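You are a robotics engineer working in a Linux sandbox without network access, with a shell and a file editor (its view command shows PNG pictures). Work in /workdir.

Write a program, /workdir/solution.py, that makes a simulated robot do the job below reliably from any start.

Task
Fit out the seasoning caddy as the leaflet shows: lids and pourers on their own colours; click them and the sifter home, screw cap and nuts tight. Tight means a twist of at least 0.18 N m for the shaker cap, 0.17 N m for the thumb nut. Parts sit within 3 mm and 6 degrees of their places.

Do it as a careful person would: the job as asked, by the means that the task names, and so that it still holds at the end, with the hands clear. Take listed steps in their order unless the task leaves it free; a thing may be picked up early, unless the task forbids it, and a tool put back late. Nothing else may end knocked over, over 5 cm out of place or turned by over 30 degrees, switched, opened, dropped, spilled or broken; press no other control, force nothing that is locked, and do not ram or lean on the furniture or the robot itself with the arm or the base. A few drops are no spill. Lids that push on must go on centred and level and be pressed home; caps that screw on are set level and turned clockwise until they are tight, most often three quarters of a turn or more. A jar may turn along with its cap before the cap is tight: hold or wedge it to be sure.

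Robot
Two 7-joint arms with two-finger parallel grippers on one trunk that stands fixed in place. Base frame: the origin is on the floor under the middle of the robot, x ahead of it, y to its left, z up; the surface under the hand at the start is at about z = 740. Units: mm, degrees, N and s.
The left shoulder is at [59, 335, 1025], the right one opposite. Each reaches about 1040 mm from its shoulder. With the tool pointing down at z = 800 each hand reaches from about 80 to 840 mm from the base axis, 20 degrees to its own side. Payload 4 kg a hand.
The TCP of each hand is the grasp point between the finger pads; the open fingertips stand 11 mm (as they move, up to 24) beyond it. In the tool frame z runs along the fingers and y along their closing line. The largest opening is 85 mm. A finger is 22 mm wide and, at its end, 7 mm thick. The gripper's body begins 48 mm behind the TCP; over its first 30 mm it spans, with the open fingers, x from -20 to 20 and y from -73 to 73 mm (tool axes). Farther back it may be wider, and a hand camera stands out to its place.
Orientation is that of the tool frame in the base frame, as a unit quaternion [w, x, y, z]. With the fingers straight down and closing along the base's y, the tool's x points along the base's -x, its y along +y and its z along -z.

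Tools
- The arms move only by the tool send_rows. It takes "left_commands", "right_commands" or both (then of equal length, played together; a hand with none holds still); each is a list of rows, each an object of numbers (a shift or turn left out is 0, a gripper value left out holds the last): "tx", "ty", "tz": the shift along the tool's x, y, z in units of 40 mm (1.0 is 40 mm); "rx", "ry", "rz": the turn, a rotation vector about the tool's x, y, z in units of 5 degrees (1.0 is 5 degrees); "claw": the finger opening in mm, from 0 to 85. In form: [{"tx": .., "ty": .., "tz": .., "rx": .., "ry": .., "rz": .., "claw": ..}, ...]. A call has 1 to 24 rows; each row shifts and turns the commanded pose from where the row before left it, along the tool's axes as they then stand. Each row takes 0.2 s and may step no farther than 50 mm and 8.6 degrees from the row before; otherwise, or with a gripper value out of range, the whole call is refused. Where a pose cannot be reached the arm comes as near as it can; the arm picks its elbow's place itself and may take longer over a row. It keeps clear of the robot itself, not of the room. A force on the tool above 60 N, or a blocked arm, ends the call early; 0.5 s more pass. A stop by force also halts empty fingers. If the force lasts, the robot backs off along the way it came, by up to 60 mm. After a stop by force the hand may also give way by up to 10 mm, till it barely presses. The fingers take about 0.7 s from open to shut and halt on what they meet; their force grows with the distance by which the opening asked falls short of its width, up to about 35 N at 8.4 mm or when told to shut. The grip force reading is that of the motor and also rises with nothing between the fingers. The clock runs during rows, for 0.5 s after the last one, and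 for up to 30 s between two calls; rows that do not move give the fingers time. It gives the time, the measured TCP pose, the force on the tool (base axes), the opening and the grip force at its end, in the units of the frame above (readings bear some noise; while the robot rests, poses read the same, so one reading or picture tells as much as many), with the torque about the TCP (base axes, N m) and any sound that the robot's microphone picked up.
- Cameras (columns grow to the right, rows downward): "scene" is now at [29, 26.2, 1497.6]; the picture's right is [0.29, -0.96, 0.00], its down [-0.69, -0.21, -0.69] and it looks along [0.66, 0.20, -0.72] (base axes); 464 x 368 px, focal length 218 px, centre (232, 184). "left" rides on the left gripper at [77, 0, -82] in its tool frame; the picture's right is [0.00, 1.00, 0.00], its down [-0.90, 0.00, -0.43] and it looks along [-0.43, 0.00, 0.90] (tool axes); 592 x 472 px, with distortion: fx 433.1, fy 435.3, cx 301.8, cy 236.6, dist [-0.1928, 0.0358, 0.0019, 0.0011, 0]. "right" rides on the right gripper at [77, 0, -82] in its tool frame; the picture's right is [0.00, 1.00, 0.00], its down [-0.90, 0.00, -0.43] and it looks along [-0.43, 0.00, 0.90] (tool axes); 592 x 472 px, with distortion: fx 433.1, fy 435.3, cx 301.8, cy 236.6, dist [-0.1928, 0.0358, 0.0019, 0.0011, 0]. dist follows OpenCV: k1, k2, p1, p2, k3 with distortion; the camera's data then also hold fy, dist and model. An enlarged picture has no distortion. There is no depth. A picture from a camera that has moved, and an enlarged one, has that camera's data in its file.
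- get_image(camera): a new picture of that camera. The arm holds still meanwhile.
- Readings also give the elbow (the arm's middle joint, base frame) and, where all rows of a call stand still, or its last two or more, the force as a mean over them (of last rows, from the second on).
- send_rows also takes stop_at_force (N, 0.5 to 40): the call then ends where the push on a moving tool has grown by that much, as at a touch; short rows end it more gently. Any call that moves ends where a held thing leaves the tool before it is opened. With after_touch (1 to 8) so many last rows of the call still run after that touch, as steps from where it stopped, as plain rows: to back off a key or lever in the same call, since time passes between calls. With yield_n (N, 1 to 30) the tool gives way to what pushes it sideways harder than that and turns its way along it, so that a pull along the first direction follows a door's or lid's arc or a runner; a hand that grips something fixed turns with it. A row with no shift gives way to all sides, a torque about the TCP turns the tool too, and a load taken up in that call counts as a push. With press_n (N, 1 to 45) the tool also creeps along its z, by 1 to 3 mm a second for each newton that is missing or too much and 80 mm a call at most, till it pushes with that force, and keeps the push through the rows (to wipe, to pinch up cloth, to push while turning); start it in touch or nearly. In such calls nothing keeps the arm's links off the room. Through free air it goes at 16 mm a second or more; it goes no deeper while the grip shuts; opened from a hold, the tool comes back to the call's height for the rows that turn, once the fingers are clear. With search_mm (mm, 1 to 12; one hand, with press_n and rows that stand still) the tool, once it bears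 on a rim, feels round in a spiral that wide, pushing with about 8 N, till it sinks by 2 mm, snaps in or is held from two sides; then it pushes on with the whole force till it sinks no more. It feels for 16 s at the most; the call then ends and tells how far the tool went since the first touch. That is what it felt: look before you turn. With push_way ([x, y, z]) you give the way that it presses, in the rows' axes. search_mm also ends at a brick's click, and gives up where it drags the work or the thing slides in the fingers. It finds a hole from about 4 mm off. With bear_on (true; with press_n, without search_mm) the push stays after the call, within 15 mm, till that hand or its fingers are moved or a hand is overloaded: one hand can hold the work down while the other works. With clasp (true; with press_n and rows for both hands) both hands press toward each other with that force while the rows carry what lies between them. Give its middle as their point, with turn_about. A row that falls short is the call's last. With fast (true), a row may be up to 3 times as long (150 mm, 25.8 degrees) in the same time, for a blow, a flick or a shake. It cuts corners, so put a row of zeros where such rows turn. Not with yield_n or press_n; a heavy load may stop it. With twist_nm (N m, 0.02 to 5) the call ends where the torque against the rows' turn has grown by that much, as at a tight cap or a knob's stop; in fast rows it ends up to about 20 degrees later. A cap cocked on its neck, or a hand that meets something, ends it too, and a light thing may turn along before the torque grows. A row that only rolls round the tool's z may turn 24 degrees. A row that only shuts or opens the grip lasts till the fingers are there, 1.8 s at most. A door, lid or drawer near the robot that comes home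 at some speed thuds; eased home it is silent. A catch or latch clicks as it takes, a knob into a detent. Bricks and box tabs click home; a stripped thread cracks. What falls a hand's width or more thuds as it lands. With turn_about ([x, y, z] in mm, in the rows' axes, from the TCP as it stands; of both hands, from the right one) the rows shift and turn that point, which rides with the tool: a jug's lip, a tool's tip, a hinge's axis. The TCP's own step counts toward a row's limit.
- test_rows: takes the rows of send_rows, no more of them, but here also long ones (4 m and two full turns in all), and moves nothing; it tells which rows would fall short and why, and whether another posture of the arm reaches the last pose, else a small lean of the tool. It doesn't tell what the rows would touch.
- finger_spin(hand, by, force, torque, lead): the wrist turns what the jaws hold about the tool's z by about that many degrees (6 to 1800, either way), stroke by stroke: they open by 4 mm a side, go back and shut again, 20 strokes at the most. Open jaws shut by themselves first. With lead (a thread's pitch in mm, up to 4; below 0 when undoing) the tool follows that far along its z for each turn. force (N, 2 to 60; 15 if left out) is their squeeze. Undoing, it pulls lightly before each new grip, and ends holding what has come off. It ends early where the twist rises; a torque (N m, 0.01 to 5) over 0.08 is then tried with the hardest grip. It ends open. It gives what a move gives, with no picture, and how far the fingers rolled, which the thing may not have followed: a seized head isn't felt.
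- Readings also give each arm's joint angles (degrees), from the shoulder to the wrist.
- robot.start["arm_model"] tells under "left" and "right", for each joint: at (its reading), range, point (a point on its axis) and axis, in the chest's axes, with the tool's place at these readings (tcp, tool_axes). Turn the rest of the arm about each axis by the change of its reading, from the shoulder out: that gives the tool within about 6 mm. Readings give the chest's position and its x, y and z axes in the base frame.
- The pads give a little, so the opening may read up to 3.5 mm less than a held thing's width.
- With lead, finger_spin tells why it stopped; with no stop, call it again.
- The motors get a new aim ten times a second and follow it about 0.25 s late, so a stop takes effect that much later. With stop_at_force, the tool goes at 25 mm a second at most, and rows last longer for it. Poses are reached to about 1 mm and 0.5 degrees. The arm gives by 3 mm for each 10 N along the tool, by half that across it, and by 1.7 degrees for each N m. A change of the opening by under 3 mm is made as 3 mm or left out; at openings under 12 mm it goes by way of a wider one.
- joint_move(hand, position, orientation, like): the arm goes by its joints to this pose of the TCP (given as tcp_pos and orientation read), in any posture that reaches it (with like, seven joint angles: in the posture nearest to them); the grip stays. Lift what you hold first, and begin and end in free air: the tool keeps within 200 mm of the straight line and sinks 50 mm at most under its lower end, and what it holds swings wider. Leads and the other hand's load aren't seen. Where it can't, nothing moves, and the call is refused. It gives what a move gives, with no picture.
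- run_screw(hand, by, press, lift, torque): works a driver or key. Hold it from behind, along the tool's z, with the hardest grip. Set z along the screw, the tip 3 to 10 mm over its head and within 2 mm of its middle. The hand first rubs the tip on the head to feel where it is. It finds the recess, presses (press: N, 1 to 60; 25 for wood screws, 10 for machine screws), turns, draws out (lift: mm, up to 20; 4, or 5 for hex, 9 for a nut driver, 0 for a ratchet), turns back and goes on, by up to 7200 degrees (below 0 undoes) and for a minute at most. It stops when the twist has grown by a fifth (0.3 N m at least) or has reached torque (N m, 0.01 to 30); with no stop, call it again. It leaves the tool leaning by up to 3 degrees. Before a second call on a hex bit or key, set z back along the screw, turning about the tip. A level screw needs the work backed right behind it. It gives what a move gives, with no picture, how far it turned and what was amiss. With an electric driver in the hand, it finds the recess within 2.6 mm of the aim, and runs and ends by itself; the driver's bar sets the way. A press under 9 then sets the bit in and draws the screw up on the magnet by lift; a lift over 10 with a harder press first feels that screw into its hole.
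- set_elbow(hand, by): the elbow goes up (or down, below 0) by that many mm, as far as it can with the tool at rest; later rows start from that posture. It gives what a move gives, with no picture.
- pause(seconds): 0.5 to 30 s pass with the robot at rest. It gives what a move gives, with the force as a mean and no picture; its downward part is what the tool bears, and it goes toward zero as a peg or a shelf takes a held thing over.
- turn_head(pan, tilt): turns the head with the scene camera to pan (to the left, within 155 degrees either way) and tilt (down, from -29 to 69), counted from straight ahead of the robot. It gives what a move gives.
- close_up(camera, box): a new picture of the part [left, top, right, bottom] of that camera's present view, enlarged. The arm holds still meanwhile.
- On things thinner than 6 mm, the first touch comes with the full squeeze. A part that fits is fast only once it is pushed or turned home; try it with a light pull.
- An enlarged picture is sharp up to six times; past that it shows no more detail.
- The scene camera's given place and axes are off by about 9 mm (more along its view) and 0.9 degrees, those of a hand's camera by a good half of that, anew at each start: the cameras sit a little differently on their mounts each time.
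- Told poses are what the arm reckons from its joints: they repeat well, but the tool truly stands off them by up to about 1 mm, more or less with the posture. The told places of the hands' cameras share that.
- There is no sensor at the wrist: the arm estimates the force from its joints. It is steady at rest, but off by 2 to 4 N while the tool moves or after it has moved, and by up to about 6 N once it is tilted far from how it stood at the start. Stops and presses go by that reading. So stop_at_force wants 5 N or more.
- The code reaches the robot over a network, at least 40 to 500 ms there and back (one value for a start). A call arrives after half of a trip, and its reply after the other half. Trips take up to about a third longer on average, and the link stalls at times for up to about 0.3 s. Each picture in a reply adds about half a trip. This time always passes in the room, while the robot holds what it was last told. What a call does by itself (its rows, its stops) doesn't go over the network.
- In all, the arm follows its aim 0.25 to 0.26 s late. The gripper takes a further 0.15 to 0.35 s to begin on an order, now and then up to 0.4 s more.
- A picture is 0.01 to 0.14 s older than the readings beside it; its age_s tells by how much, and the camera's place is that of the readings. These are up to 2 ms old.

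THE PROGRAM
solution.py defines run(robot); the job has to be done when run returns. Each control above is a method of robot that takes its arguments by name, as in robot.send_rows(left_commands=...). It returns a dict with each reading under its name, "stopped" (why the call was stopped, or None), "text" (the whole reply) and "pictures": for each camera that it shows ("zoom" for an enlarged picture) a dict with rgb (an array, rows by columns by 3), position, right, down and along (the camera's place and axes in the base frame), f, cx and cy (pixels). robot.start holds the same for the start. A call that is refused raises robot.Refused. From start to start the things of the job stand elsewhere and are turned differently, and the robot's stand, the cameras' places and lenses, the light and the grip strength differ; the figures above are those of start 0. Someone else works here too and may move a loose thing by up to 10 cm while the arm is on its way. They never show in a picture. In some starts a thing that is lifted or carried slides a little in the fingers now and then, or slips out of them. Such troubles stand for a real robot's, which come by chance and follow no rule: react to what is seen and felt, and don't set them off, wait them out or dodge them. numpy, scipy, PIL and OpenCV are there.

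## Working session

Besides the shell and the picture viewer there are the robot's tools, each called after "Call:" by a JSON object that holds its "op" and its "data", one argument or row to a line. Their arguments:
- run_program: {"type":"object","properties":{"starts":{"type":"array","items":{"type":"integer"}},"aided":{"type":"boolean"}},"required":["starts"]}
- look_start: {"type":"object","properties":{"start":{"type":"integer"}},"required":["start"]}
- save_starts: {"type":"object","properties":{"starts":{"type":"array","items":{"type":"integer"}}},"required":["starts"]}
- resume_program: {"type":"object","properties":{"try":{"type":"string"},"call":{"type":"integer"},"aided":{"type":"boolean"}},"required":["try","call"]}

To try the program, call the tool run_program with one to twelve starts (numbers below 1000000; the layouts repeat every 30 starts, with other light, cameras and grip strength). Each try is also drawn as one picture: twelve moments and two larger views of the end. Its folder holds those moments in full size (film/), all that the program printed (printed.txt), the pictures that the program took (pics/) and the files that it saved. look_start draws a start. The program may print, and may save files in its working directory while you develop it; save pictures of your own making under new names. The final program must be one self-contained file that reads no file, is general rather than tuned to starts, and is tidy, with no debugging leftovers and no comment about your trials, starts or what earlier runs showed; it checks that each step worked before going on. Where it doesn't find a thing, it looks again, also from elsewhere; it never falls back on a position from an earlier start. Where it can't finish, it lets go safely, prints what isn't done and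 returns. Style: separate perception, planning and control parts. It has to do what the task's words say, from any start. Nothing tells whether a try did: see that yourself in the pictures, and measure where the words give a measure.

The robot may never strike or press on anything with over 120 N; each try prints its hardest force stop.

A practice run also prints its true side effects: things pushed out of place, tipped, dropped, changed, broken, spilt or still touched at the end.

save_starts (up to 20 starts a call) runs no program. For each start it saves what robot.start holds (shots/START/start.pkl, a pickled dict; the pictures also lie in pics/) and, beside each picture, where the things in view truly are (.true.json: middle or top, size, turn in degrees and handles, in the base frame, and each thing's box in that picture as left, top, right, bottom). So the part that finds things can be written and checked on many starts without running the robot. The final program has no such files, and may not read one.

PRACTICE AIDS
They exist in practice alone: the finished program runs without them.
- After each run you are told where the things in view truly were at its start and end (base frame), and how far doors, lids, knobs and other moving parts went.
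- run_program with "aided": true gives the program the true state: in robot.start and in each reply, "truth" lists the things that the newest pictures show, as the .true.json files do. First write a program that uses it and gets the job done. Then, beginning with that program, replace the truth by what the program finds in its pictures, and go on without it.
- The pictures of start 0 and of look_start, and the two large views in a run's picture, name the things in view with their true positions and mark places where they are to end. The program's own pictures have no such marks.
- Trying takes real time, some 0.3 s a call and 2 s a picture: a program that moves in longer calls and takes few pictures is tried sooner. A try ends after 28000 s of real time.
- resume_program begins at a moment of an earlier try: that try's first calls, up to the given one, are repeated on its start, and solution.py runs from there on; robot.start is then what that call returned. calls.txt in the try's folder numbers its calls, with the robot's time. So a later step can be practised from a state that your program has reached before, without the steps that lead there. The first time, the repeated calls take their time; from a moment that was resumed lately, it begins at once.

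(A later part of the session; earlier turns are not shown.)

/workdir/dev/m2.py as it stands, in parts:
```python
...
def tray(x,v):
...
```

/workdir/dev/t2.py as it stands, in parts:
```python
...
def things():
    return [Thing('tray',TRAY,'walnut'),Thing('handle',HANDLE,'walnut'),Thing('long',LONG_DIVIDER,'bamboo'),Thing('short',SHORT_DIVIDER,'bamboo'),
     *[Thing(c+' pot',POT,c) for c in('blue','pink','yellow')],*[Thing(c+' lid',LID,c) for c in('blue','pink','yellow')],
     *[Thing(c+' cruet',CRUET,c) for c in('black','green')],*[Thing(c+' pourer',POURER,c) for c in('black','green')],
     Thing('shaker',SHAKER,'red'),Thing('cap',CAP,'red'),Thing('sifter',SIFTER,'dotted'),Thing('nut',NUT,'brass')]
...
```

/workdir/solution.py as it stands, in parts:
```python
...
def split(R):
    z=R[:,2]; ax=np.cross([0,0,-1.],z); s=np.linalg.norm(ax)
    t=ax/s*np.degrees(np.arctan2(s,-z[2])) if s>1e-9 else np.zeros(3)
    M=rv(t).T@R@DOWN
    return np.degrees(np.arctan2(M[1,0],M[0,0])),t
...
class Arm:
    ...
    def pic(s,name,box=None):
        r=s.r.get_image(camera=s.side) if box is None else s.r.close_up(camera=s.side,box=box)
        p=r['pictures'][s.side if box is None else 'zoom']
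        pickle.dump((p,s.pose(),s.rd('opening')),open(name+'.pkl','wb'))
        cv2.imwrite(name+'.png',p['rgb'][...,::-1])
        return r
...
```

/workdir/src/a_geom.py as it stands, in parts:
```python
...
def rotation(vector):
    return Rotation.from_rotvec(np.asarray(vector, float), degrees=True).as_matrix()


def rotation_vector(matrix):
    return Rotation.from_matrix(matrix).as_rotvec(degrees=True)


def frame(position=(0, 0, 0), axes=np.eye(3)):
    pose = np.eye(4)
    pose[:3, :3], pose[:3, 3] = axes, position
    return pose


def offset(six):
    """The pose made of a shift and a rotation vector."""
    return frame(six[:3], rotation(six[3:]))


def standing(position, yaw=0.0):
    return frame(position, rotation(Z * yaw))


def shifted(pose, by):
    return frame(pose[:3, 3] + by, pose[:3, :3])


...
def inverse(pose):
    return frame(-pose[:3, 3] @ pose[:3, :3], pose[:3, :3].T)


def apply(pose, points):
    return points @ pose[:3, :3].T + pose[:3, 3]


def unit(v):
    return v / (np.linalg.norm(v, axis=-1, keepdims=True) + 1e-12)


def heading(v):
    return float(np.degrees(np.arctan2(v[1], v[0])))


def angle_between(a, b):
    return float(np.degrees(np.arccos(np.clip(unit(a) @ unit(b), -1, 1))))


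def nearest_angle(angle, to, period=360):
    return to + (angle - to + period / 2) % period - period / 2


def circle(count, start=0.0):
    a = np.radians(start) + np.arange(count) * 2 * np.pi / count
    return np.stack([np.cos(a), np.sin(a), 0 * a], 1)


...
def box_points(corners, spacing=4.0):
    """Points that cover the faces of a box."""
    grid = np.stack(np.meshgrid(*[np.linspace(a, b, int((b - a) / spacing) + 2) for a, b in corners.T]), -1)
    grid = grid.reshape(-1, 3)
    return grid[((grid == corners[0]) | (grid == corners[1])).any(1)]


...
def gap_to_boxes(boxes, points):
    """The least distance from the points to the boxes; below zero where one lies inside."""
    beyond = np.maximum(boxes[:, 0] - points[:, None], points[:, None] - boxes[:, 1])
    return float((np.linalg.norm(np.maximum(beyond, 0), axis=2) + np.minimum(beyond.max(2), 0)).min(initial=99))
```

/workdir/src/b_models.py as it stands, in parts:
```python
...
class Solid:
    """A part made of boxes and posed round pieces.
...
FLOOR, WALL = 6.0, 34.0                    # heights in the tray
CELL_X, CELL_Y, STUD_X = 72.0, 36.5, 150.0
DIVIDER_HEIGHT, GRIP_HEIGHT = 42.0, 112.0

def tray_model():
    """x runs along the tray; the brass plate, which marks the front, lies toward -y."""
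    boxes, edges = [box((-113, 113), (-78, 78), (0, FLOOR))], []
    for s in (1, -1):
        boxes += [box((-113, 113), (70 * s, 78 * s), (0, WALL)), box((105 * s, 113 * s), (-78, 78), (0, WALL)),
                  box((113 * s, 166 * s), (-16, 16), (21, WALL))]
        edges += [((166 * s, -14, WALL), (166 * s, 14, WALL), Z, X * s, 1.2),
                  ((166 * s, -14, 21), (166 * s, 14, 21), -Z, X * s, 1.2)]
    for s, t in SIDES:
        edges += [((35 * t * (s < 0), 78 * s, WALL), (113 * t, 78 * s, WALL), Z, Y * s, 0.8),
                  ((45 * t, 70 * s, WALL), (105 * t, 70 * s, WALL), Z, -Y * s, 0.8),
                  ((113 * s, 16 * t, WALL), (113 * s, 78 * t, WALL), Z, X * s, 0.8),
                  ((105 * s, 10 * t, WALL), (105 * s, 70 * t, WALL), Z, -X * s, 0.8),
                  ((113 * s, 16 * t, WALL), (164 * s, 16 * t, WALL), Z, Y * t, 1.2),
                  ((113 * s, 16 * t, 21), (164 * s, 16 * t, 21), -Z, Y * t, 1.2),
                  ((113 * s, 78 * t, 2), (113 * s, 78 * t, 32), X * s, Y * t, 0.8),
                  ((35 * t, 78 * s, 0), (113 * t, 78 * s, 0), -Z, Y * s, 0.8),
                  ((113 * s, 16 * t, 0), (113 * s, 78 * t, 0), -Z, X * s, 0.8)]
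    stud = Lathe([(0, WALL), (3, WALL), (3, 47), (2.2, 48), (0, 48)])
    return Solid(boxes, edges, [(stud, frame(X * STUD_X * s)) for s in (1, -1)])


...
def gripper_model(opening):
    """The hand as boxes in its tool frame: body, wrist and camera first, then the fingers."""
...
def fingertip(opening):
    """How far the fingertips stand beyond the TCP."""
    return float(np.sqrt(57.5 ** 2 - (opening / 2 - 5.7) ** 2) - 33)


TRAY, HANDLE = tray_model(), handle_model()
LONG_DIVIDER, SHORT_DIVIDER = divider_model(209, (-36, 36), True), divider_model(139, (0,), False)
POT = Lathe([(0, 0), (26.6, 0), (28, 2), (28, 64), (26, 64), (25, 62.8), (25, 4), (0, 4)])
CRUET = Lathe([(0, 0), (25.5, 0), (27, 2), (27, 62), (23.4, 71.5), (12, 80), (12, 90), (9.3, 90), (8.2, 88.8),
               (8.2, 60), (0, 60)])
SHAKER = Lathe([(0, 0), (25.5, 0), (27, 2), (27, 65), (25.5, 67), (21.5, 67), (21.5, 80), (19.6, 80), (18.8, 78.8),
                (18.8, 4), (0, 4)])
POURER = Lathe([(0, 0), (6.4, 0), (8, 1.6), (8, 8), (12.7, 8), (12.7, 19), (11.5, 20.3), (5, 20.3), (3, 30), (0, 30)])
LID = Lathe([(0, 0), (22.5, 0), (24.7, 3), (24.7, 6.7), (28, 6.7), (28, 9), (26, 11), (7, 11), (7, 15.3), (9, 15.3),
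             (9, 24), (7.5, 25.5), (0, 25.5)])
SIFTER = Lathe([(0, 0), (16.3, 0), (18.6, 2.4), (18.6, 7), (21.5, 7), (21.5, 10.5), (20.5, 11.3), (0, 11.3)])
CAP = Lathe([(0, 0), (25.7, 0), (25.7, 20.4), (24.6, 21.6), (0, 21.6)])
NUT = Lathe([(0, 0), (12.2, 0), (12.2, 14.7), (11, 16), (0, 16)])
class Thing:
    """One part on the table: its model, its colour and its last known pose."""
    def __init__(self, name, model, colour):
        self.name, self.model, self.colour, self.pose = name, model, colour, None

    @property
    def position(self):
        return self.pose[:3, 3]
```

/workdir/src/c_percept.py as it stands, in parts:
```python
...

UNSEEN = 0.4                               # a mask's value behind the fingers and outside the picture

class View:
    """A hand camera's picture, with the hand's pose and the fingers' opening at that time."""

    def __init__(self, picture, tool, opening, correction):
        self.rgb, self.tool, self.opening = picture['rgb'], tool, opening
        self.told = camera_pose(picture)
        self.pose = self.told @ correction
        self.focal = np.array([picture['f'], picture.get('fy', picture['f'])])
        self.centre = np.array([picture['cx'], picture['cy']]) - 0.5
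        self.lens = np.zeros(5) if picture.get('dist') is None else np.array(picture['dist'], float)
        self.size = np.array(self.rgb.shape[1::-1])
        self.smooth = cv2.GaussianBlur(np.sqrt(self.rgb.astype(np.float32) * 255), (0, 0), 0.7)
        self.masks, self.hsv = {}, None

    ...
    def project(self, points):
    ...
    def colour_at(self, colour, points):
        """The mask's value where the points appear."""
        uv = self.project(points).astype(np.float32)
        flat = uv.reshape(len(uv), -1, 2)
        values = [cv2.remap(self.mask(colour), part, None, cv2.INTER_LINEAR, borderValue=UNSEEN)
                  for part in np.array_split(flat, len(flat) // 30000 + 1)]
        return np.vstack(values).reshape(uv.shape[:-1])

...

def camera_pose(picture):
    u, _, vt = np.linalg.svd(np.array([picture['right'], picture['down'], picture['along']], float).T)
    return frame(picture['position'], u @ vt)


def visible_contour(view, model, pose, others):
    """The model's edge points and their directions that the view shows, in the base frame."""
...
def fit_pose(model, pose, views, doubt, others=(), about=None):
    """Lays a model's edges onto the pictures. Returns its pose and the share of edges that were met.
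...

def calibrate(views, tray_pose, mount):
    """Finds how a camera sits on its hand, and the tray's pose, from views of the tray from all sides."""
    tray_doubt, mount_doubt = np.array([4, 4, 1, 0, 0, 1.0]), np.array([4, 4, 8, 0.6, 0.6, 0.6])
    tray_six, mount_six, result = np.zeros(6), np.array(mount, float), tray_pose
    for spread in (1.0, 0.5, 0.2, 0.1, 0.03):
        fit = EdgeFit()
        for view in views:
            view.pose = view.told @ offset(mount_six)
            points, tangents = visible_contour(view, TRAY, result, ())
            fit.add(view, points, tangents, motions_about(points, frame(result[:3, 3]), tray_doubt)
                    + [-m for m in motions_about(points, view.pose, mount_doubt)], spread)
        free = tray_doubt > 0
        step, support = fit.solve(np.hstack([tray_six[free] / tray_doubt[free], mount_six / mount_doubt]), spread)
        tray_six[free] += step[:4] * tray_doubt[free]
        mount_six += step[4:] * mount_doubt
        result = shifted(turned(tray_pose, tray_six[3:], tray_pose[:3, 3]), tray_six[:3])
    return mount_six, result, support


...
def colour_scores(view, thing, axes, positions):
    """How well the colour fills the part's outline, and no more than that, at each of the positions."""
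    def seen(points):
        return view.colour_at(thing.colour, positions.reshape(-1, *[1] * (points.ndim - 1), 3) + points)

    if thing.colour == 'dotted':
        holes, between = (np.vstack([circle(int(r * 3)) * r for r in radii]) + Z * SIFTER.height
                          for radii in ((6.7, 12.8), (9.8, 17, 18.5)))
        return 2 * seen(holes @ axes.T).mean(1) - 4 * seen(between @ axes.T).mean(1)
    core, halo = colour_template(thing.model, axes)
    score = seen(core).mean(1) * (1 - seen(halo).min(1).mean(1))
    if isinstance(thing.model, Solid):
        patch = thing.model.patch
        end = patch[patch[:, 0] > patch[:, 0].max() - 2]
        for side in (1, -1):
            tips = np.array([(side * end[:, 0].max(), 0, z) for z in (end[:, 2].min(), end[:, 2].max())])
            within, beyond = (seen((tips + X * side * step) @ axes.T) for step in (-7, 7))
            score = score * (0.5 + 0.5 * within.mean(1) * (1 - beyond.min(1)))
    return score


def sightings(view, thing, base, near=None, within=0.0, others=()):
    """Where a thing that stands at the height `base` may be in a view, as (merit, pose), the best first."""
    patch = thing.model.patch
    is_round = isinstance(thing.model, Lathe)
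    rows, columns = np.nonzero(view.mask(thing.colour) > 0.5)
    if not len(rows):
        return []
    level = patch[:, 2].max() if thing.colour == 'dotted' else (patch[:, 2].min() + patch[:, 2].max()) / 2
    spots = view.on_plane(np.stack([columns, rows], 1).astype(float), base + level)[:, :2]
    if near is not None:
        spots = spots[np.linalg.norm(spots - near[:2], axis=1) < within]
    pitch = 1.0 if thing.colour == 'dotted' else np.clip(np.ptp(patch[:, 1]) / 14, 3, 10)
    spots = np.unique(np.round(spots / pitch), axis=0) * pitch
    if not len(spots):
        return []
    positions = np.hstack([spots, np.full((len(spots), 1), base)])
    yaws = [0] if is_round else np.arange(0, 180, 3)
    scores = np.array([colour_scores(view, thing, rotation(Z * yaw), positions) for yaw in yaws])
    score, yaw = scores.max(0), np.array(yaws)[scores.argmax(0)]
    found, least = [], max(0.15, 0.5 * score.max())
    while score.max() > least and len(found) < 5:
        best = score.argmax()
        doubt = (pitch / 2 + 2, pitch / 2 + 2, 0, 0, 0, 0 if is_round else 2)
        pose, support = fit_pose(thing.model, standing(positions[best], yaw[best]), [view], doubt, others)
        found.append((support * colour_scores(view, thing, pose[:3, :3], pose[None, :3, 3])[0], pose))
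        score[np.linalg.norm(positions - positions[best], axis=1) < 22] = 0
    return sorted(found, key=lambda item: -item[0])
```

```bash
cd /workdir; python3 - <<'E'
s=open('src/c_percept.py').read()
s=s.replace("    if isinstance(thing.model, Solid):\n        patch = thing.model.patch\n","    patch = thing.model.patch\n    if isinstance(thing.model, Solid) and thing.model is not TRAY:\n")
s=s.replace('''    def __init__(self, picture, tool, opening, correction):
        self.rgb, self.tool, self.opening = picture['rgb'], tool, opening
        self.told = camera_pose(picture)
        self.pose = self.told @ correction
''','''    def __init__(self, picture, tool, opening, mount):
        self.rgb, self.tool, self.opening = picture['rgb'], tool, opening
        self.pose = tool @ CAMERA @ offset(mount)
''')
s=s.replace("view.pose = view.told @ offset(mount_six)","view.pose = view.tool @ CAMERA @ offset(mount_six)")
s=s.replace("def calibrate(views, tray_pose, mount):","def calibrate(views, tray_pose, tray_doubt, mount):")
s=s.replace("np.array([4, 4, 1, 0, 0, 1.0]), np.array","np.array(tray_doubt, float), np.array")
s=s.replace('''def camera_pose(picture):
    u, _, vt = np.linalg.svd(np.array([picture['right'], picture['down'], picture['along']], float).T)
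    return frame(picture['position'], u @ vt)
''','''def tool_of(picture):
    """The hand's pose that follows from the place given for its camera."""
    u, _, vt = np.linalg.svd(np.array([picture['right'], picture['down'], picture['along']], float).T)
    return frame(picture['position'], u @ vt) @ inverse(CAMERA)
''')
s=s.replace("UNSEEN = 0.4 ","CAMERA = frame((77, 0, -82), rotation(Y * -25.5) @ rotation(Z * 90))   # in the tool frame, as built\nUNSEEN = 0.4 ")
s=s.replace("def sightings(view, thing, base, near=None, within=0.0, others=()):","def sightings(view, thing, base, others=(), near=None, within=0.0):")
s+='''def overlaps(thing, pose, other):
    """Whether a thing at that pose would take up the place of another."""
    if other.model in (TRAY, RACK):
        return False
    inside = apply(inverse(other.pose) @ pose, thing.model.patch)
    low, high = other.model.patch.min(0) - 3, other.model.patch.max(0) + 3
    if isinstance(other.model, Lathe):
        return (np.hypot(inside[:, 0], inside[:, 1]) < other.model.radius - 3).any()
    return ((inside > low) & (inside < high))[:, :2].all(1).mean() > 0.15


def identify(views, wanted, known, near=None, within=0.0):
    """Gives each wanted thing that shows in the views its pose; the surest sightings are taken first."""
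    kinds = {(thing.model, thing.colour): thing for thing in wanted}
    found = [(merit, kind, pose) for kind, thing in kinds.items() for view in views
             for merit, pose in sightings(view, thing, thing.base, known, near, within)]
    placed = []
    for merit, kind, pose in sorted(found, key=lambda item: -item[0]):
        thing = next((t for t in wanted if (t.model, t.colour) == kind and t not in placed), None)
        if thing and merit > 0.33 and not any(overlaps(thing, pose, other) for other in [*known, *placed]):
            note('found', thing.name, merit, pose[:3, 3], heading(pose[:3, 0]))
            thing.pose = pose
            placed.append(thing)
    return placed


def faces_front(view, tray_pose):
    """Whether the brass plate lies on the side that the tray's pose takes for the front."""
    plate = np.array([(x, -y, WALL) for x in range(-24, 25, 6) for y in (73, 76)], float)
    front, back = (view.colour_at('walnut', apply(tray_pose, plate * (1, s, 1))[None]).mean() for s in (1, -1))
    return front < back + 0.2


'''
open('src/c_percept.py','w').write(s)
s=open('src/b_models.py').read()
s=s.replace("return Solid(boxes, edges, [(stud, frame(X * STUD_X * s)) for s in (1, -1)])","return Solid(boxes, edges, [(stud, frame(X * STUD_X * s)) for s in (1, -1)],\n                 patch=box_points(box((-113, 113), (-78, 78), (0, WALL))))")
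s=s.replace("LONG_DIVIDER, SHORT_DIVIDER =","RACK = Solid([box((-55, 55), (-60, 60), (0, 24))])\nLONG_DIVIDER, SHORT_DIVIDER =")
s=s.replace('''        self.name, self.model, self.colour, self.pose = name, model, colour, None
''','''        self.name, self.model, self.colour, self.pose = name, model, colour, None
        self.base = TABLE + (RACK_FLOOR if colour == 'bamboo' else 0)
''').replace("DIVIDER_HEIGHT, GRIP_HEIGHT = 42.0, 112.0","DIVIDER_HEIGHT, RACK_FLOOR, GRIP_HEIGHT = 42.0, 6.0, 112.0")
open('src/b_models.py','w').write(s)
E
cat > src/d_plan.py <<'E'
# ====================================================================== planning

DOWN = np.diag([-1.0, 1.0, -1.0])
SHOULDER = {'left': np.array([59.0, 335.0, 1025.0]), 'right': np.array([59.0, -335.0, 1025.0])}
WRIST, ARM_REACH = 309.0, 712.0            # from the TCP back to the wrist; from the shoulder to the wrist

# for each model: its width between the pads, and the least height of the fingertips over its foot
GRIPS = {POT: (56, 45), CRUET: (54, 45), SHAKER: (54, 45), POURER: (25.4, 8.5), LID: (18, 12.5), SIFTER: (43, 4.5),
         CAP: (51.4, 5), NUT: (24.4, 3), LONG_DIVIDER: (6, 22), SHORT_DIVIDER: (6, 22), HANDLE: (22, 99)}


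def pointing(yaw, lean=0.0):
    """Tool axes: down, turned by yaw, and leaning so that the camera comes on top."""
    return rotation(Z * yaw) @ rotation(Y * lean) @ DOWN


def bearing(side, position):
    return heading(position - SHOULDER[side])


def yaw_and_tilt(side, pose):
    """The tool's yaw, counted so that the last joint stays between its stops, and its tilt from plumb."""
    axis = np.cross(-Z, pose[:3, 2])
    tilt = unit(axis) * angle_between(-Z, pose[:3, 2])
    yaw = heading((rotation(tilt).T @ pose[:3, :3] @ DOWN)[:, 0])
    return nearest_angle(yaw, bearing(side, pose[:3, 3]) + (165 if side == 'left' else -165)), tilt


def reaches(side, pose, spare_turn=0.0):
    wrist = pose[:3, 3] - WRIST * pose[:3, 2]
    turn = abs(yaw_and_tilt(side, pose)[0] - bearing(side, pose[:3, 3])) - 165
    return 280 < np.linalg.norm(wrist - SHOULDER[side]) < ARM_REACH and abs(turn) < 150 - spare_turn


def path(side, start, goal, step, turn_step=8.0):
    """Poses along a straight move, without the start."""
    (yaw0, tilt0), (yaw1, tilt1) = yaw_and_tilt(side, start), yaw_and_tilt(side, goal)
    shift = goal[:3, 3] - start[:3, 3]
    turn = np.hypot(yaw1 - yaw0, np.linalg.norm(tilt1 - tilt0))
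    count = int(np.ceil(max(np.linalg.norm(shift) / step, turn / turn_step, 1)))
    return [frame(start[:3, 3] + k * shift,
                  rotation(tilt0 + k * (tilt1 - tilt0)) @ rotation(Z * (yaw0 + k * (yaw1 - yaw0))) @ DOWN)
            for k in np.arange(1, count + 1) / count]


def backed_off(pose, by):
    return shifted(pose, -by * pose[:3, 2])


def camera_over(side, spot, height):
    """The hand's pose from which its camera looks straight down on a spot."""
    axes = pointing(bearing(side, spot) + 180, 25.5)
    return frame(np.array([spot[0], spot[1], TABLE + height]) - axes @ CAMERA[:3, 3], axes)


def camera_toward(point, distance, axes):
    """The hand's pose with these axes from which its camera looks at a point."""
    return frame(point - axes @ (CAMERA[:3, 3] + distance * CAMERA[:3, 2]), axes)


def obstacle_points(things):
    return np.vstack([np.zeros((0, 3))] + [apply(thing.pose, thing.model.cloud) for thing in things])


def clearance(boxes, pose, points):
    """The gap between boxes that ride with a pose and the points; gaps over 30 count as 30."""
    local = apply(inverse(pose), points)
    close = ((local > boxes[:, 0].min(0) - 30) & (local < boxes[:, 1].max(0) + 30)).all(1)
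    return min(gap_to_boxes(boxes, local[close]), 30.0)


def route(side, start, goal, opening, points, load=None):
    """Waypoints that lead up, across and down, as low as clears everything. load: (model, pose in the tool)."""
    hand = gripper_model(opening)
    points = points[::3]

    def is_clear(pose):
        if load and clearance(np.array([[load[0].cloud.min(0), load[0].cloud.max(0)]]), pose @ load[1], points) < 14:
            return False
        return clearance(hand, pose, points) >= 14

    for height in np.arange(min(start[2, 3], goal[2, 3]), TABLE + 330, 10):
        up, over = (shifted(pose, Z * max(0, height - pose[2, 3])) for pose in (start, goal))
        if all(is_clear(pose) for pose in [up, *path(side, up, over, 20, 12)]):
            break
    return [pose for pose, needed in ((up, up[2, 3] > start[2, 3]), (over, over[2, 3] > goal[2, 3]), (goal, True)) if needed]


def grasp_on(model, axes, along=0.0):
    """The tool's pose in a part's frame for a grip with these tool axes, `along` its x from the middle."""
    width, lowest = GRIPS[model]
    if model is HANDLE:
        return frame(Z * GRIP_HEIGHT - axes[:, 2] * (fingertip(width) - 14), axes)
    drop = 12 * -axes[2, 2] + 11 * abs(axes[2, 0])
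    return frame(X * along + Z * (lowest + drop) - axes[:, 2] * (fingertip(width) - 12), axes)


class Transfer:
    """How a thing is to be carried: by which hand, the tool's pose at the pick, and the thing's at the end."""

    def __init__(self, side, pick, goal):
        self.side, self.pick, self.goal = side, pick, goal


def plan_transfer(thing, goal, points, sides, leans):
    """The most upright and roomy way to take a thing to its goal, or None if there is none."""
    model = thing.model
    width = GRIPS[model][0]
    rise = 150 if model is HANDLE else 100

    def room(side, pose, margin):
        if not all(reaches(side, shifted(pose, Z * up)) for up in (0, rise)):
            return -99
        near = points[(np.linalg.norm(points[:, :2] - pose[:2, 3], axis=1) < 160) & (points[:, 2] > pose[2, 3] - 45)]
        awkward = abs(nearest_angle(yaw_and_tilt(side, pose)[0] - bearing(side, pose[:3, 3]), 180) - 180)
        return min(clearance(gripper_model(min(width + margin, 85)), pose, near), 10) - awkward / 60

    options = []
    for side, lean in itertools.product(sides, leans):
        if isinstance(model, Lathe):
            grasp = grasp_on(model, pointing(0, lean))
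            ends = [max(((room(side, standing(at, yaw) @ grasp, margin), yaw) for yaw in range(0, 360, 10)))
                    for at, margin in ((thing.position, 16), (goal[:3, 3], 10))]
            pairs = [(ends[0][0], ends[1][0], standing(thing.position, ends[0][1]) @ grasp,
                      standing(goal[:3, 3], ends[1][1]))]
        else:
            pairs = []
            for flip, end_flip, way in itertools.product((0, 180), (0, 180), (1, -1) if lean else (1,)):
                half_turn = standing((0, 0, 0), flip)
                grasp = grasp_on(model, rotation(X * lean * way) @ DOWN, -22 if model is SHORT_DIVIDER else 0)
                end = goal @ standing((0, 0, 0), end_flip)
                pairs.append((room(side, thing.pose @ half_turn @ grasp, 16), room(side, end @ grasp, 10),
                              thing.pose @ half_turn @ grasp, end @ inverse(half_turn)))
        for at_pick, at_goal, pick, end in pairs:
            if min(at_pick, at_goal) > -2:
                options.append((min(at_pick, at_goal) + 0.2 * (at_pick + at_goal) - lean / 3, Transfer(side, pick, end)))
    return max(options, key=lambda option: option[0])[1] if options else None


def free_spot(points, near, sides):
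    """The place on the table closest to `near` that has room all round and that these hands reach upright."""
    spots = [np.array([x, y, TABLE]) for x in range(450, 800, 15) for y in range(-300, 620, 15)]
    for spot in sorted(spots, key=lambda spot: np.linalg.norm(spot[:2] - near[:2])):
        if all(np.linalg.norm(spot[:2] - SHOULDER[side][:2]) < 660 for side in sides):
            if np.linalg.norm(points[::5, :2] - spot[:2], axis=1).min() > 62:
                return spot
    return None


E
cat > src/e_ctrl.py <<'E'
# ====================================================================== control

class Trouble(Exception):
    """A step didn't go as planned."""


class Hand:
    """One arm with its gripper and camera. It keeps track of the pose that the arm was last sent to."""

    def __init__(self, robot, side):
        self.robot, self.side, self.reading = robot, side, robot.start
        self.aim, self.aim_is_sure = self.pose, True
        self.mount = np.zeros(6)           # how the camera really sits, against CAMERA
        self.camera_shift = np.zeros(3)    # what its given place adds to the arm's readings
        self.load = None                   # the thing in the fingers

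    def read(self, name):
        return np.array(self.reading[f'{self.side}_{name}'], float)

    @property
    def pose(self):
        return frame(self.read('tcp_pos'), Rotation.from_quat(np.roll(self.read('orientation'), -1)).as_matrix())

    @property
    def opening(self):
        return float(self.read('opening'))

    def send(self, rows, **options):
        """Plays rows, in as many calls as it takes. Returns why they were stopped, if they were, and all replies."""
        text = ''
        for first in range(0, len(rows), 24):
            self.reading = self.robot.send_rows(**{f'{self.side}_commands': rows[first:first + 24]}, **options)
            text += self.reading['text']
            if self.reading['stopped']:
                break
        return self.reading['stopped'], text

    def rows_along(self, poses):
        rows = []
        for a, b in zip([self.aim, *poses], poses):
            step = inverse(a) @ b
            values = [*(step[:3, 3] / 40), *(rotation_vector(step[:3, :3]) / 5)]
            rows.append(dict(zip(('tx', 'ty', 'tz', 'rx', 'ry', 'rz'), map(float, values))))
        return rows

    def move(self, goal, step=40.0, turn_step=8.0, claw=None, touching=False, **options):
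        """Goes straight to a pose. Returns why the move was stopped, if it was."""
        rows = self.rows_along(path(self.side, self.aim, goal, step, turn_step))
        if claw is not None:
            rows[0]['claw'] = float(claw)
        stopped, _ = self.send(rows, **options)
        error = np.hstack([self.pose[:3, 3] - goal[:3, 3], rotation_vector(self.pose[:3, :3] @ goal[:3, :3].T)])
        if stopped:
            self.resync()
        elif touching:
            self.aim = goal
        else:
            error *= 0.3 if self.aim_is_sure and np.linalg.norm(error) < 2.5 else 1
            self.aim, self.aim_is_sure = frame(goal[:3, 3] + error[:3], rotation(error[3:]) @ goal[:3, :3]), True
        return stopped

    def resync(self):
        self.aim, self.aim_is_sure = self.pose, False

    def go(self, goal, step=40.0, **options):
        """A move through free air, which has to arrive."""
        for _ in range(2):
            stopped = self.move(goal, step, **options)
            if stopped:
                raise Trouble(f'the {self.side} hand was stopped: {stopped}')
            if np.linalg.norm(self.pose[:3, 3] - goal[:3, 3]) < 2.5:
                return
        if np.linalg.norm(self.pose[:3, 3] - goal[:3, 3]) > 8:
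            raise Trouble(f'the {self.side} hand fell short of its goal')

    def claw(self, opening):
        self.send([{'claw': float(np.clip(opening, 0, 85))}])

    def press(self, force, rows=8):
        """Pushes along the tool with a steady force. Returns whether something clicked."""
        _, text = self.send([{'tz': 0.0}] * rows, press_n=force)
        self.resync()
        return 'click' in text.lower()

    def look(self):
        picture = self.robot.get_image(camera=self.side)['pictures'][self.side]
        return View(picture, shifted(tool_of(picture), -self.camera_shift), self.opening, self.mount)


E
cat > dev/lib.py <<'E'
import glob,pickle,time,sys,os
def note(*a): pass
exec(''.join(open(f).read() for f in sorted(glob.glob('/workdir/src/[a-e]_*.py'))))
np.set_printoptions(suppress=True,precision=2,linewidth=170)
def load(f,six=np.zeros(6)):
    p,(P,R),w=pickle.load(open(f,'rb'))
    v=View(p,tool_of(p),w,np.array(six,float)); v.bias=v.tool[:3,3]-P; v.dR=rotation_vector(R.T@v.tool[:3,:3])
    return v
def overlay(v,items,others=()):
    im=v.rgb[...,::-1].copy()
    for model,pose in items:
        P,_=visible_contour(v,model,pose,others)
        for u in v.project(P): cv2.circle(im,tuple(np.round(u*16).astype(int)),9,(255,255,0),-1,cv2.LINE_AA,4)
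    return im
def sheet(ims,out,cols=3,scale=1):
    ims=[cv2.resize(i,(int(592*scale),int(472*scale)),interpolation=cv2.INTER_AREA) for i in ims]
    while len(ims)%cols: ims.append(np.zeros_like(ims[0]))
    cv2.imwrite(out,np.vstack([np.hstack(ims[i:i+cols]) for i in range(0,len(ims),cols)]))
E
python3 - <<'E'
exec(open('/workdir/dev/lib.py').read())
d=[load(f).dR for f in glob.glob('runs/007*/[scr]*.pkl')]
print(np.mean(d,0)*100,np.std(d,0)*100,len(d))
E
```

```text
[-0.89  2.43  0.37] [7.28 9.49 9.6 ] 144
```

```bash
cd /workdir; cat > src/f_job.py <<'E'
# ====================================================================== the job

LOOKOUTS = {'left': [(680, 200), (560, 500), (720, 500)], 'right': [(780, -130), (560, -130)]}
MORE_LOOKOUTS = {'left': [(500, 200), (620, 720), (820, 650)], 'right': [(560, -380), (780, -380), (520, 40)]}
PARKED = {'left': (430, 540, 1010), 'right': (430, -400, 1010)}


class Job:
    def __init__(self, robot):
        self.hands = {side: Hand(robot, side) for side in ('left', 'right')}
        self.left, self.right = self.hands.values()
        self.tray, self.rack = Thing('tray', TRAY, 'walnut'), Thing('rack', RACK, None)
        self.handle = Thing('handle', HANDLE, 'walnut')
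        self.long = Thing('long divider', LONG_DIVIDER, 'bamboo')
        self.shorts = [Thing('short divider', SHORT_DIVIDER, 'bamboo') for _ in range(2)]
        self.back_row = [Thing('black cruet', CRUET, 'black'), Thing('green cruet', CRUET, 'green'),
                         Thing('shaker', SHAKER, 'red')]
        self.stoppers = [Thing('black pourer', POURER, 'black'), Thing('green pourer', POURER, 'green'),
                         Thing('sifter', SIFTER, 'dotted')]
        self.cap = Thing('cap', CAP, 'red')
        self.pots, self.lids = ([Thing(f'{colour} {name}', model, colour) for colour in ('blue', 'pink', 'yellow')]
                                for name, model in (('pot', POT), ('lid', LID)))
        self.nuts = [Thing('thumb nut', NUT, 'brass') for _ in range(2)]
        self.things = [self.tray, self.handle, self.long, *self.shorts, *self.back_row, *self.stoppers, self.cap,
                       *self.pots, *self.lids, *self.nuts]
        self.fitted = []                   # the things that ride with the tray

    def steps(self):
        """The leaflet's steps in their order, each as its name and what does it."""
        columns = (-CELL_X, 0, CELL_X)
        steps = [(self.long, self.fit_divider, standing(Z * FLOOR))]
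        steps += [(short, self.fit_divider, standing((x, 0, FLOOR), 90)) for short, x in zip(self.shorts, (-36, 36))]
        steps += [(jar, self.stand_jar, frame((x, CELL_Y, FLOOR))) for jar, x in zip(self.back_row, columns)]
        steps += [(stopper, self.click_on, jar) for stopper, jar in zip(self.stoppers, self.back_row)]
        steps += [(self.cap, self.screw_cap, self.back_row[2])]
        steps += [(pot, self.stand_jar, frame((x, -CELL_Y, FLOOR))) for pot, x in zip(self.pots, columns)]
        steps += [(lid, self.click_on, pot) for lid, pot in zip(self.lids, self.pots)]
        steps += [(self.handle, self.fit_handle, frame(Z * WALL))]
        steps += [(nut, self.screw_nut, side) for nut, side in zip(self.nuts, (-1, 1))]
        return steps

    # ---------------------------------------------------------------- getting about

    def known(self, *but):
        held = [hand.load for hand in self.hands.values()]
        return [t for t in [*self.things, self.rack] if t.pose is not None and t not in but and t not in held]

    def travel(self, hand, goal, opening=None):
        """Takes a hand, and what it holds, over the things to a pose; the other hand makes room first."""
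        other = self.right if hand is self.left else self.left
        if np.linalg.norm(other.pose[:3, 3] - PARKED[other.side]) > 20 and other.load is None:
            self.park(other)
        self.fly(hand, goal, opening)

    def fly(self, hand, goal, opening=None):
        load = hand.load and (hand.load.model, hand.grip)
        width = max(hand.opening, opening or 0)
        for waypoint in route(hand.side, hand.aim, goal, min(width, 85), obstacle_points(self.known()), load):
            hand.go(waypoint, 30 if load else 45, claw=opening if waypoint[2, 3] >= hand.aim[2, 3] - 200 else None)

    def park(self, hand):
        spot = np.array(PARKED[hand.side], float)
        self.fly(hand, frame(spot, pointing(bearing(hand.side, spot) + 180, 10)))

    def look_down(self, hand, spot, height=440):
        self.travel(hand, camera_over(hand.side, spot, height), 85)
        return hand.look()

    # ---------------------------------------------------------------- finding things

    def survey(self):
        """Finds the tray, sets both cameras right by it, and finds all the parts."""
        for spot in LOOKOUTS['left'] + MORE_LOOKOUTS['left']:
            self.left.go(camera_over('left', spot, 440))
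            view = self.left.look()
            if identify([view], [self.tray], []):
                break
        else:
            raise Trouble('the tray was not found')
        if self.tray.pose[0, 1] < 0:
            self.tray.pose = self.tray.pose @ standing((0, 0, 0), 180)
        if not faces_front(view, self.tray.pose):
            self.tray.pose = self.tray.pose @ standing((0, 0, 0), 180)
        middle = self.tray.position + Z * WALL
        ahead = bearing('left', middle)
        self.set_camera(self.left, (5, 5, 0.5, 0, 0, 1),
                        [frame(middle + Z * 135, pointing(ahead + yaw)) for yaw in (300, 210, 120, 30)]
                        + [camera_toward(middle, 280, pointing(ahead + 70, -20)), camera_over('left', middle, 330)])
        views = [view] + [self.look_down(self.left, spot) for spot in LOOKOUTS['left'][1:]]
        view.pose = view.tool @ CAMERA @ offset(self.left.mount)
        self.park(self.left)
        ahead = bearing('right', middle)
        self.set_camera(self.right, (0.7, 0.7, 0.5, 0, 0, 0.1),
                        [camera_toward(middle, 380, pointing(ahead - 35, -15)),
                         camera_toward(middle, 260, pointing(ahead - 100, 0) if False else pointing(ahead - 150, 35)),
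                         camera_toward(middle, 400, pointing(ahead - 180, 50)),
                         camera_toward(middle, 260, pointing(ahead - 205, 40))])
        views += [self.look_down(self.right, spot) for spot in LOOKOUTS['right']]
        identify(views, [t for t in self.things if t.pose is None], self.known())
        for thing in self.things:
            if thing.pose is None:
                self.search(thing)
        self.shorts.sort(key=lambda short: np.linalg.norm(short.position - self.long.position))
        self.rack.pose = shifted(self.shorts[0].pose, -Z * RACK_FLOOR)

    def set_camera(self, hand, tray_doubt, poses):
        views, shifts = [], []
        for pose in poses:
            hand.move(pose, 45)
            views.append(hand.look())
            shifts.append(views[-1].tool[:3, 3] - hand.pose[:3, 3])
        hand.camera_shift = np.mean(shifts, axis=0)
        for view in views:
            view.tool = shifted(view.tool, -hand.camera_shift)
        pose = shifted(self.tray.pose, Z * (TABLE - self.tray.position[2]))
        for _ in range(3):
            hand.mount, found, support = calibrate(views, pose, tray_doubt, hand.mount)
            pose = found if hand is self.left else pose
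        note('camera', hand.side, hand.mount, hand.camera_shift, found[:3, 3], heading(found[:3, 0]), support)
        if support < 0.5:
            raise Trouble(f'the {hand.side} camera could not be set by the tray')
        self.tray.pose = shifted(pose, Z * (TABLE - pose[2, 3]))

    def search(self, thing):
        """Looks for a thing that isn't where it was: there first, then from one lookout after another."""
        spots = [(side, spot) for table in (LOOKOUTS, MORE_LOOKOUTS) for side in table for spot in table[side]]
        if thing.pose is not None:
            last = thing.position[:2]
            spots.sort(key=lambda item: np.linalg.norm(item[1] - last))
            spots.insert(0, (min(SHOULDER, key=lambda side: np.linalg.norm(SHOULDER[side][:2] - last)), last))
        for side, spot in spots:
            if identify([self.look_down(self.hands[side], spot)], [thing], self.known(thing)):
                return
        raise Trouble(f'the {thing.name} was not found')

    def refresh(self, thing, view, doubt=3.0, hand=None):
        """Measures anew where a standing thing is. Returns whether the view shows it there."""
        others = self.known(thing)
        if hand and hand.load:
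            hand.load.pose = view.tool @ hand.grip
            others.append(hand.load)
        spin = 0 if isinstance(thing.model, Lathe) else doubt / 3
        pose, support = fit_pose(thing.model, thing.pose, [view], (doubt, doubt, 0, 0, 0, spin), others)
        note('refresh', thing.name, pose[:3, 3] - thing.position, heading((inverse(thing.pose) @ pose)[:3, 0]), support)
        if support < 0.35:
            return False
        if thing is self.tray:
            for part in self.fitted:
                part.pose = pose @ inverse(thing.pose) @ part.pose
        thing.pose = pose
        return True

    # ---------------------------------------------------------------- taking and bringing

    def take(self, thing, goal, sides, leans):
        """Grips a thing in a way that suits its goal. Returns the hand and the goal turned as planned."""
        width = GRIPS[thing.model][0]
        for _ in range(5):
            plan = plan_transfer(thing, goal, obstacle_points(self.known(thing)), sides, leans)
            if plan is None:
                raise Trouble(f'there is no way to grip the {thing.name}')
            hand, before = self.hands[plan.side], thing.pose
            note('plan', thing.name, plan.side, plan.pick[:3, 3], *yaw_and_tilt(plan.side, plan.pick))
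            self.travel(hand, backed_off(plan.pick, 85), min(width + 16, 85))
            view = hand.look()
            if not identify([view], [thing], self.known(thing), before[:3, 3], 25) and not self.refresh(thing, view):
                self.search(thing)
                continue
            thing.pose = like(thing.pose, before)
            if np.linalg.norm(thing.position - before[:3, 3]) > 6:
                continue
            pick = thing.pose @ inverse(before) @ plan.pick
            hand.go(backed_off(pick, 45))
            if hand.move(pick, 6, stop_at_force=10):
                hand.move(backed_off(pick, 85), 15)
                continue
            hand.claw(0)
            note('grip', hand.opening, hand.read('grip_force'))
            view = hand.look()
            if abs(hand.opening - width + 1.5) < 3 and self.refresh(thing, view, 1.5):
                hand.load, hand.grip = thing, inverse(view.tool) @ thing.pose
                hand.grip_as_seen = self.grip_in(view, hand)
                note('held', hand.grip[:3, 3], 'seen', hand.grip_as_seen[:3, 3] - hand.grip[:3, 3],
                     rotation_vector(hand.grip_as_seen[:3, :3] @ hand.grip[:3, :3].T))
                hand.go(shifted(hand.aim, Z * 30), 10)
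                return hand, plan.goal
            hand.claw(width + 16)
            hand.move(backed_off(pick, 85), 15)
        raise Trouble(f'the {thing.name} could not be gripped')

    def grip_in(self, view, hand):
        """The held thing's pose in the tool frame, as a view shows it."""
        thing = hand.load
        about = view.tool @ frame(Z * (fingertip(hand.opening) - 10))
        pose, support = fit_pose(thing.model, view.tool @ hand.grip, [view], (2, 0.2, 2.5, 0.2, 3, 0), (), about)
        note('in hand support', support)
        return inverse(view.tool) @ pose

    def check_grip(self, view, hand):
        """Finds out whether the held thing has slid, and takes that into account."""
        if abs(hand.opening - GRIPS[hand.load.model][0] + 1.5) > 3:
            raise Trouble(f'the {hand.load.name} has left the fingers')
        seen = self.grip_in(view, hand)
        slide = seen @ inverse(hand.grip_as_seen)
        shift, turn = (slide @ hand.grip - hand.grip)[:3, 3], rotation_vector(slide[:3, :3])
        note('slide', shift, turn)
        if np.linalg.norm(shift) > 0.8 or np.linalg.norm(turn) > 0.8:
            hand.grip, hand.grip_as_seen = slide @ hand.grip, seen

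    def bring(self, hand, goal, target, entry):
        """Carries the held thing to `entry` mm over its goal, which rides with the target. Returns the goal."""
        local = inverse(target.pose) @ goal
        outlook = backed_off(goal @ inverse(hand.grip), 60 + entry / 2)
        self.travel(hand, shifted(outlook, Z * entry / 2))
        view = hand.look()
        self.check_grip(view, hand)
        if not self.refresh(target, view, 2.0, hand):
            raise Trouble(f'the {target.name} is not where it was')
        goal = target.pose @ local
        over = shifted(goal, Z * entry)
        hand.go(shifted(over @ inverse(hand.grip), Z * max(0, hand.aim[2, 3] - (over @ inverse(hand.grip))[2, 3])), 15)
        hand.go(over @ inverse(hand.grip), 10)
        for _ in range(3):
            view = hand.look()
            self.check_grip(view, hand)
            miss = inverse(over) @ view.tool @ hand.grip
            note('miss', miss[:3, 3], rotation_vector(miss[:3, :3]))
            hand.aim = view.tool
            if np.linalg.norm(miss[:2, 3]) < 0.5 and np.linalg.norm(rotation_vector(miss[:3, :3])) < 0.6:
                break
            hand.move(shifted(over, Z * 4) @ inverse(hand.grip), 4, touching=True)
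            hand.move(over @ inverse(hand.grip), 2, touching=True)
        return goal

    def release(self, hand, pose):
        """Opens the fingers and draws the hand back to where it sees the thing."""
        thing = hand.load
        hand.claw(GRIPS[thing.model][0] + 10)
        thing.pose, hand.load = pose, None
        hand.move(backed_off(hand.aim, 30), 8)
        hand.move(backed_off(hand.aim, 50), 25)

    def misfit(self, thing, view, goal):
        """How a thing stands against its goal: the shift and the tilt in the goal's frame."""
        spin = 0 if isinstance(thing.model, Lathe) else 1
        pose, support = fit_pose(thing.model, goal, [view], (2, 2, 3, 3, 3, spin), self.known(thing), goal)
        error = inverse(goal) @ pose
        note('misfit', thing.name, error[:3, 3], rotation_vector(error[:3, :3]), support)
        return error

    # ---------------------------------------------------------------- the steps

    def fit_divider(self, divider, place):
        """One end goes in first and feels for its wall, so that the other is sure to clear its own."""
        hand, goal = self.take(divider, self.tray.pose @ place, ['left'], (0, 10, 20))
        local = inverse(self.tray.pose) @ goal
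        goal = self.bring(hand, goal, self.tray, 50)
        half = divider.model.cloud[:, 0].max()
        slant = rotation(Y * np.degrees(4 / half))

        def lower(along, height, axes=np.eye(3), step=1.5):
            stopped = hand.move(goal @ frame((along, 0, height), axes) @ inverse(hand.grip), step, 1.0,
                                touching=True, stop_at_force=10)
            note('lower', along, height, (inverse(goal) @ hand.pose @ hand.grip)[:3, 3], hand.read('force'), hand.read('moment'))
            return stopped

        lower(-2, 46, slant, 4) or lower(-2, 27, slant) or lower(1.7, 27, slant, 1) or lower(1.7, 23) or lower(1.2, -0.5, step=2)
        self.release(hand, goal)
        view = hand.look()
        self.refresh(self.tray, view)
        divider.pose = self.tray.pose @ local
        self.misfit(divider, view, divider.pose)
        self.fitted.append(divider)

    def stand_jar(self, jar, place):
        hand, goal = self.take(jar, self.tray.pose @ place, ['right', 'left'], range(0, 55, 5))
        goal = self.bring(hand, goal, self.tray, 52)
        hand.move(shifted(goal, Z * 5) @ inverse(hand.grip), 5, touching=True, stop_at_force=10)
        hand.move(shifted(goal, -Z * 0.7) @ inverse(hand.grip), 1.5, touching=True, stop_at_force=8)
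        note('down', (inverse(goal) @ hand.pose @ hand.grip)[:3, 3], hand.read('force'))
        self.release(hand, goal)
        view = hand.look()
        self.refresh(self.tray, view)
        self.refresh(jar, view)
        note('placed', (inverse(self.tray.pose @ place) @ jar.pose)[:3, 3])
        self.fitted.append(jar)

    def click_on(self, closure, jar):
        depth = {POURER: 8, SIFTER: 7, LID: 6.7}[closure.model]
        hand, goal = self.take(closure, frame(jar.position + Z * (jar.model.height - depth)), ['left', 'right'], range(0, 45, 5))
        goal = self.bring(hand, goal, jar, depth + 5)
        for height in np.arange(depth, -12, -2.0):
            hand.move(shifted(goal, Z * height) @ inverse(hand.grip), 2, touching=True)
            note('push', height, (inverse(goal) @ hand.pose @ hand.grip)[:3, 3], hand.read('force'))
            if hand.read('force')[2] > 35 or 'click' in hand.reading['text']:
                break
        hand.resync()
        self.release(hand, goal)
        self.misfit(closure, hand.look(), goal)
        self.fitted.append(closure)

    def screw_cap(self, cap, shaker):
        pass

    def fit_handle(self, handle, place):
        pass

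    def screw_nut(self, nut, side):
        pass


def like(pose, model_pose):
    """Of a pose and its twin after half a turn, the one that is turned more like the model."""
    return pose if pose[:3, 0] @ model_pose[:3, 0] > 0 else pose @ standing((0, 0, 0), 180)


def run(robot):
    job = Job(robot)
    job.survey()
    for thing, step, where in job.steps():
        checkpoint(job, thing)
        step(thing, where)
E
cat > dev/hooks.py <<'E'


# ---- dev hooks
import pickle, time, traceback, os
np.set_printoptions(suppress=True, precision=2, linewidth=200)
_log = open('log.txt', 'w'); _n = [0, 0, 0.0]; _t0 = time.time()
def note(*a):
    print('[%d p%d %.0fs]' % (_n[0], _n[1], _n[2]), *[('%.2f' % x if isinstance(x, (float, np.floating)) else x) for x in a], file=_log, flush=True)
class Spy:
    def __init__(s, r): s.r = r; s.start = r.start; s.Refused = r.Refused
    def __getattr__(s, name):
        def call(**k):
            _n[0] += 1; rep = getattr(s.r, name)(**k); _n[2] = rep.get('t', _n[2])
            extra = [l for l in rep['text'].split('\n') if l and not l.startswith(('t:', 'left_', 'right_', 'chest', 'head'))]
            if extra and name not in ('get_image', 'close_up'): note('  <' + name + '>', rep['stopped'], '|', ' / '.join(extra)[:300])
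            return rep
        return call
_look = Hand.look
def _saving_look(self, *a, **k):
    v = _look(self, *a, **k); _n[1] += 1
    os.makedirs('v', exist_ok=True)
    cv2.imwrite('v/%03d.png' % _n[1], v.rgb[..., ::-1])
    j = JOB[0]
    pickle.dump(dict(side=self.side, tool=v.tool, opening=v.opening, mount=self.mount, focal=v.focal, centre=v.centre, lens=v.lens,
                     load=self.load and j.things.index(self.load), grip=getattr(self, 'grip', None), poses=[t.pose for t in j.things], call=_n[0]), open('v/%03d.pkl' % _n[1], 'wb'))
    return v
Hand.look = _saving_look
JOB = [None]
_init = Job.__init__
def _job_init(self, robot):
    _init(self, robot); JOB[0] = self
Job.__init__ = _job_init
def checkpoint(job, thing):
    k = [s[0] for s in job.steps()].index(thing)
    note('=========== step', k, thing.name, 'call', _n[0], 'real', round(time.time() - _t0))
    order = lambda l: [job.things.index(t) for t in l]
    pickle.dump(dict(poses=[t.pose for t in job.things + [job.rack]], fitted=order(job.fitted), shorts=order(job.shorts), nuts=order(job.nuts), n=list(_n),
                     hands={s: (h.mount, h.camera_shift, h.aim) for s, h in job.hands.items()}), open('cp%d.pkl' % k, 'wb'))
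    if k >= STOP: raise SystemExit
def restore(job, path):
    d = pickle.load(open(path, 'rb'))
    for t, p in zip(job.things + [job.rack], d['poses']): t.pose = p
    job.fitted = [job.things[i] for i in d['fitted']]; job.shorts = [job.things[i] for i in d['shorts']]; job.nuts = [job.things[i] for i in d['nuts']]; _n[:] = d['n']
    for s, (m, c, a) in d['hands'].items(): job.hands[s].mount, job.hands[s].camera_shift, job.hands[s].aim = m, c, a
_run = run
def run(robot):
    robot = Spy(robot)
    try:
        if RESUME:
            _survey, _steps = Job.survey, Job.steps
            job = Job(robot); restore(job, '/workdir/runs/%s/cp%d.pkl' % RESUME)
            if EXPERIMENT: EXPERIMENT(job, robot)
            else:
                for thing, step, where in job.steps()[RESUME[1]:]:
                    checkpoint(job, thing); (job.carry_out(thing, step, where) if hasattr(job, 'carry_out') else step(thing, where))
        else: _run(robot)
    except SystemExit: pass
    except Exception:
        note(traceback.format_exc()); print(traceback.format_exc()[-400:])
    note('END real', round(time.time() - _t0))
EXPERIMENT = None
E
cat > dev/build.py <<'E'
import sys,glob,re
# build.py [stop=N] [resume=run:step] [exp=file] | final
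a=dict(x.split('=') if '=' in x else (x,1) for x in sys.argv[1:])
src=''.join(open(f).read() for f in sorted(glob.glob('/workdir/src/[a-f]_*.py')))
if 'final' in a:
    import ast
    t=ast.parse(src); L=src.split('\n'); drop=set()
    for n in ast.walk(t):
        if isinstance(n,ast.Expr) and isinstance(n.value,ast.Call) and getattr(n.value.func,'id','') in('note','checkpoint'): drop|=set(range(n.lineno-1,n.end_lineno))
    src='\n'.join(l for i,l in enumerate(L) if i not in drop).rstrip()+'\n'
else:
    r=a.get('resume'); src+=open('/workdir/dev/hooks.py').read()
    src+='STOP=%d\nRESUME=%r\n'%(int(a.get('stop',99)),r and (r.split(':')[0],int(r.split(':')[1])))
    if 'exp' in a: src+=open(a['exp']).read()
compile(src,'s','exec'); open('/workdir/solution.py','w').write(src)
E
sed -i 's/pointing(ahead - 100, 0) if False else //' src/f_job.py
python3 dev/build.py stop=9
```

```text
(no output)
```

Call:
{"op": "run_program", "data": {
  "starts": [1]
}}

```text
start 1: the program ran to its end; ended at 0 s after 0 calls; force stops 0; side effects: none; picture: runs/008_start1/film.png
truly, at the start (base frame, mm): caddy tray middle [605.0, 224.0, 764.0], turned -87.0 degrees; long divider middle [609.0, 454.0, 767.0], turned 6.0 degrees; short divider middle [605.0, 496.0, 767.0], turned 6.0 degrees; short divider middle [600.0, 538.0, 767.0], turned 6.0 degrees; salt pot middle [671.0, -210.0, 772.0], turned -89.0 degrees; sugar pot middle [677.0, -32.0, 772.0], turned -86.0 degrees; pepper pot middle [689.0, -115.0, 772.0], turned -81.0 degrees; soy cruet middle [789.0, -134.0, 785.0], turned -116.0 degrees; vinegar cruet middle [767.0, -37.0, 785.0], turned -86.0 degrees; chilli shaker middle [773.0, -253.0, 780.0], turned -84.0 degrees; carrying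 handle middle [793.0, 184.0, 801.0], turned -84.0 degrees; pot lid middle [607.0, -109.0, 753.0], turned -85.0 degrees; pot lid middle [588.0, -223.0, 753.0], turned -90.0 degrees; pot lid middle [589.0, -11.0, 753.0], turned -105.0 degrees; pourer middle [448.0, 60.0, 755.0], turned -99.0 degrees; pourer middle [523.0, 0.0, 755.0], turned -71.0 degrees
truly, at the end (base frame, mm): caddy tray middle [605.0, 224.0, 764.0], turned -87.0 degrees; long divider middle [609.0, 454.0, 767.0], turned 6.0 degrees; short divider middle [605.0, 496.0, 767.0], turned 6.0 degrees; short divider middle [600.0, 538.0, 767.0], turned 6.0 degrees; salt pot middle [671.0, -210.0, 772.0], turned -89.0 degrees; sugar pot middle [677.0, -32.0, 772.0], turned -86.0 degrees; pepper pot middle [689.0, -115.0, 772.0], turned -81.0 degrees; soy cruet middle [789.0, -134.0, 785.0], turned -116.0 degrees; vinegar cruet middle [767.0, -37.0, 785.0], turned -86.0 degrees; chilli shaker middle [773.0, -253.0, 780.0], turned -84.0 degrees; carrying handle middle [793.0, 184.0, 801.0], turned -84.0 degrees; pot lid middle [607.0, -109.0, 753.0], turned -85.0 degrees; pot lid middle [588.0, -223.0, 753.0], turned -90.0 degrees; pot lid middle [589.0, -11.0, 753.0], turned -105.0 degrees; pourer middle [448.0, 60.0, 755.0], turned -99.0 degrees; pourer middle [523.0, 0.0, 755.0], turned -71.0 degrees
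)
                 ~~~~~~~~~~~^^^^^^^^^^^^^^^^^^^
  File "solution.py", line 691, in camera_over
    axes = pointing(bearing(side, spot) + 180, 25.5)
                    ~~~~~~~^^^^^^^^^^^^
  File "solution.py", line 657, in bearing
    return heading(position - SHOULDER[side])
                   ~~~~~~~~~^~~~~~~~~~~~~~~~
ValueError: operands could not be broadcast together with shapes (2,) (3,)
```

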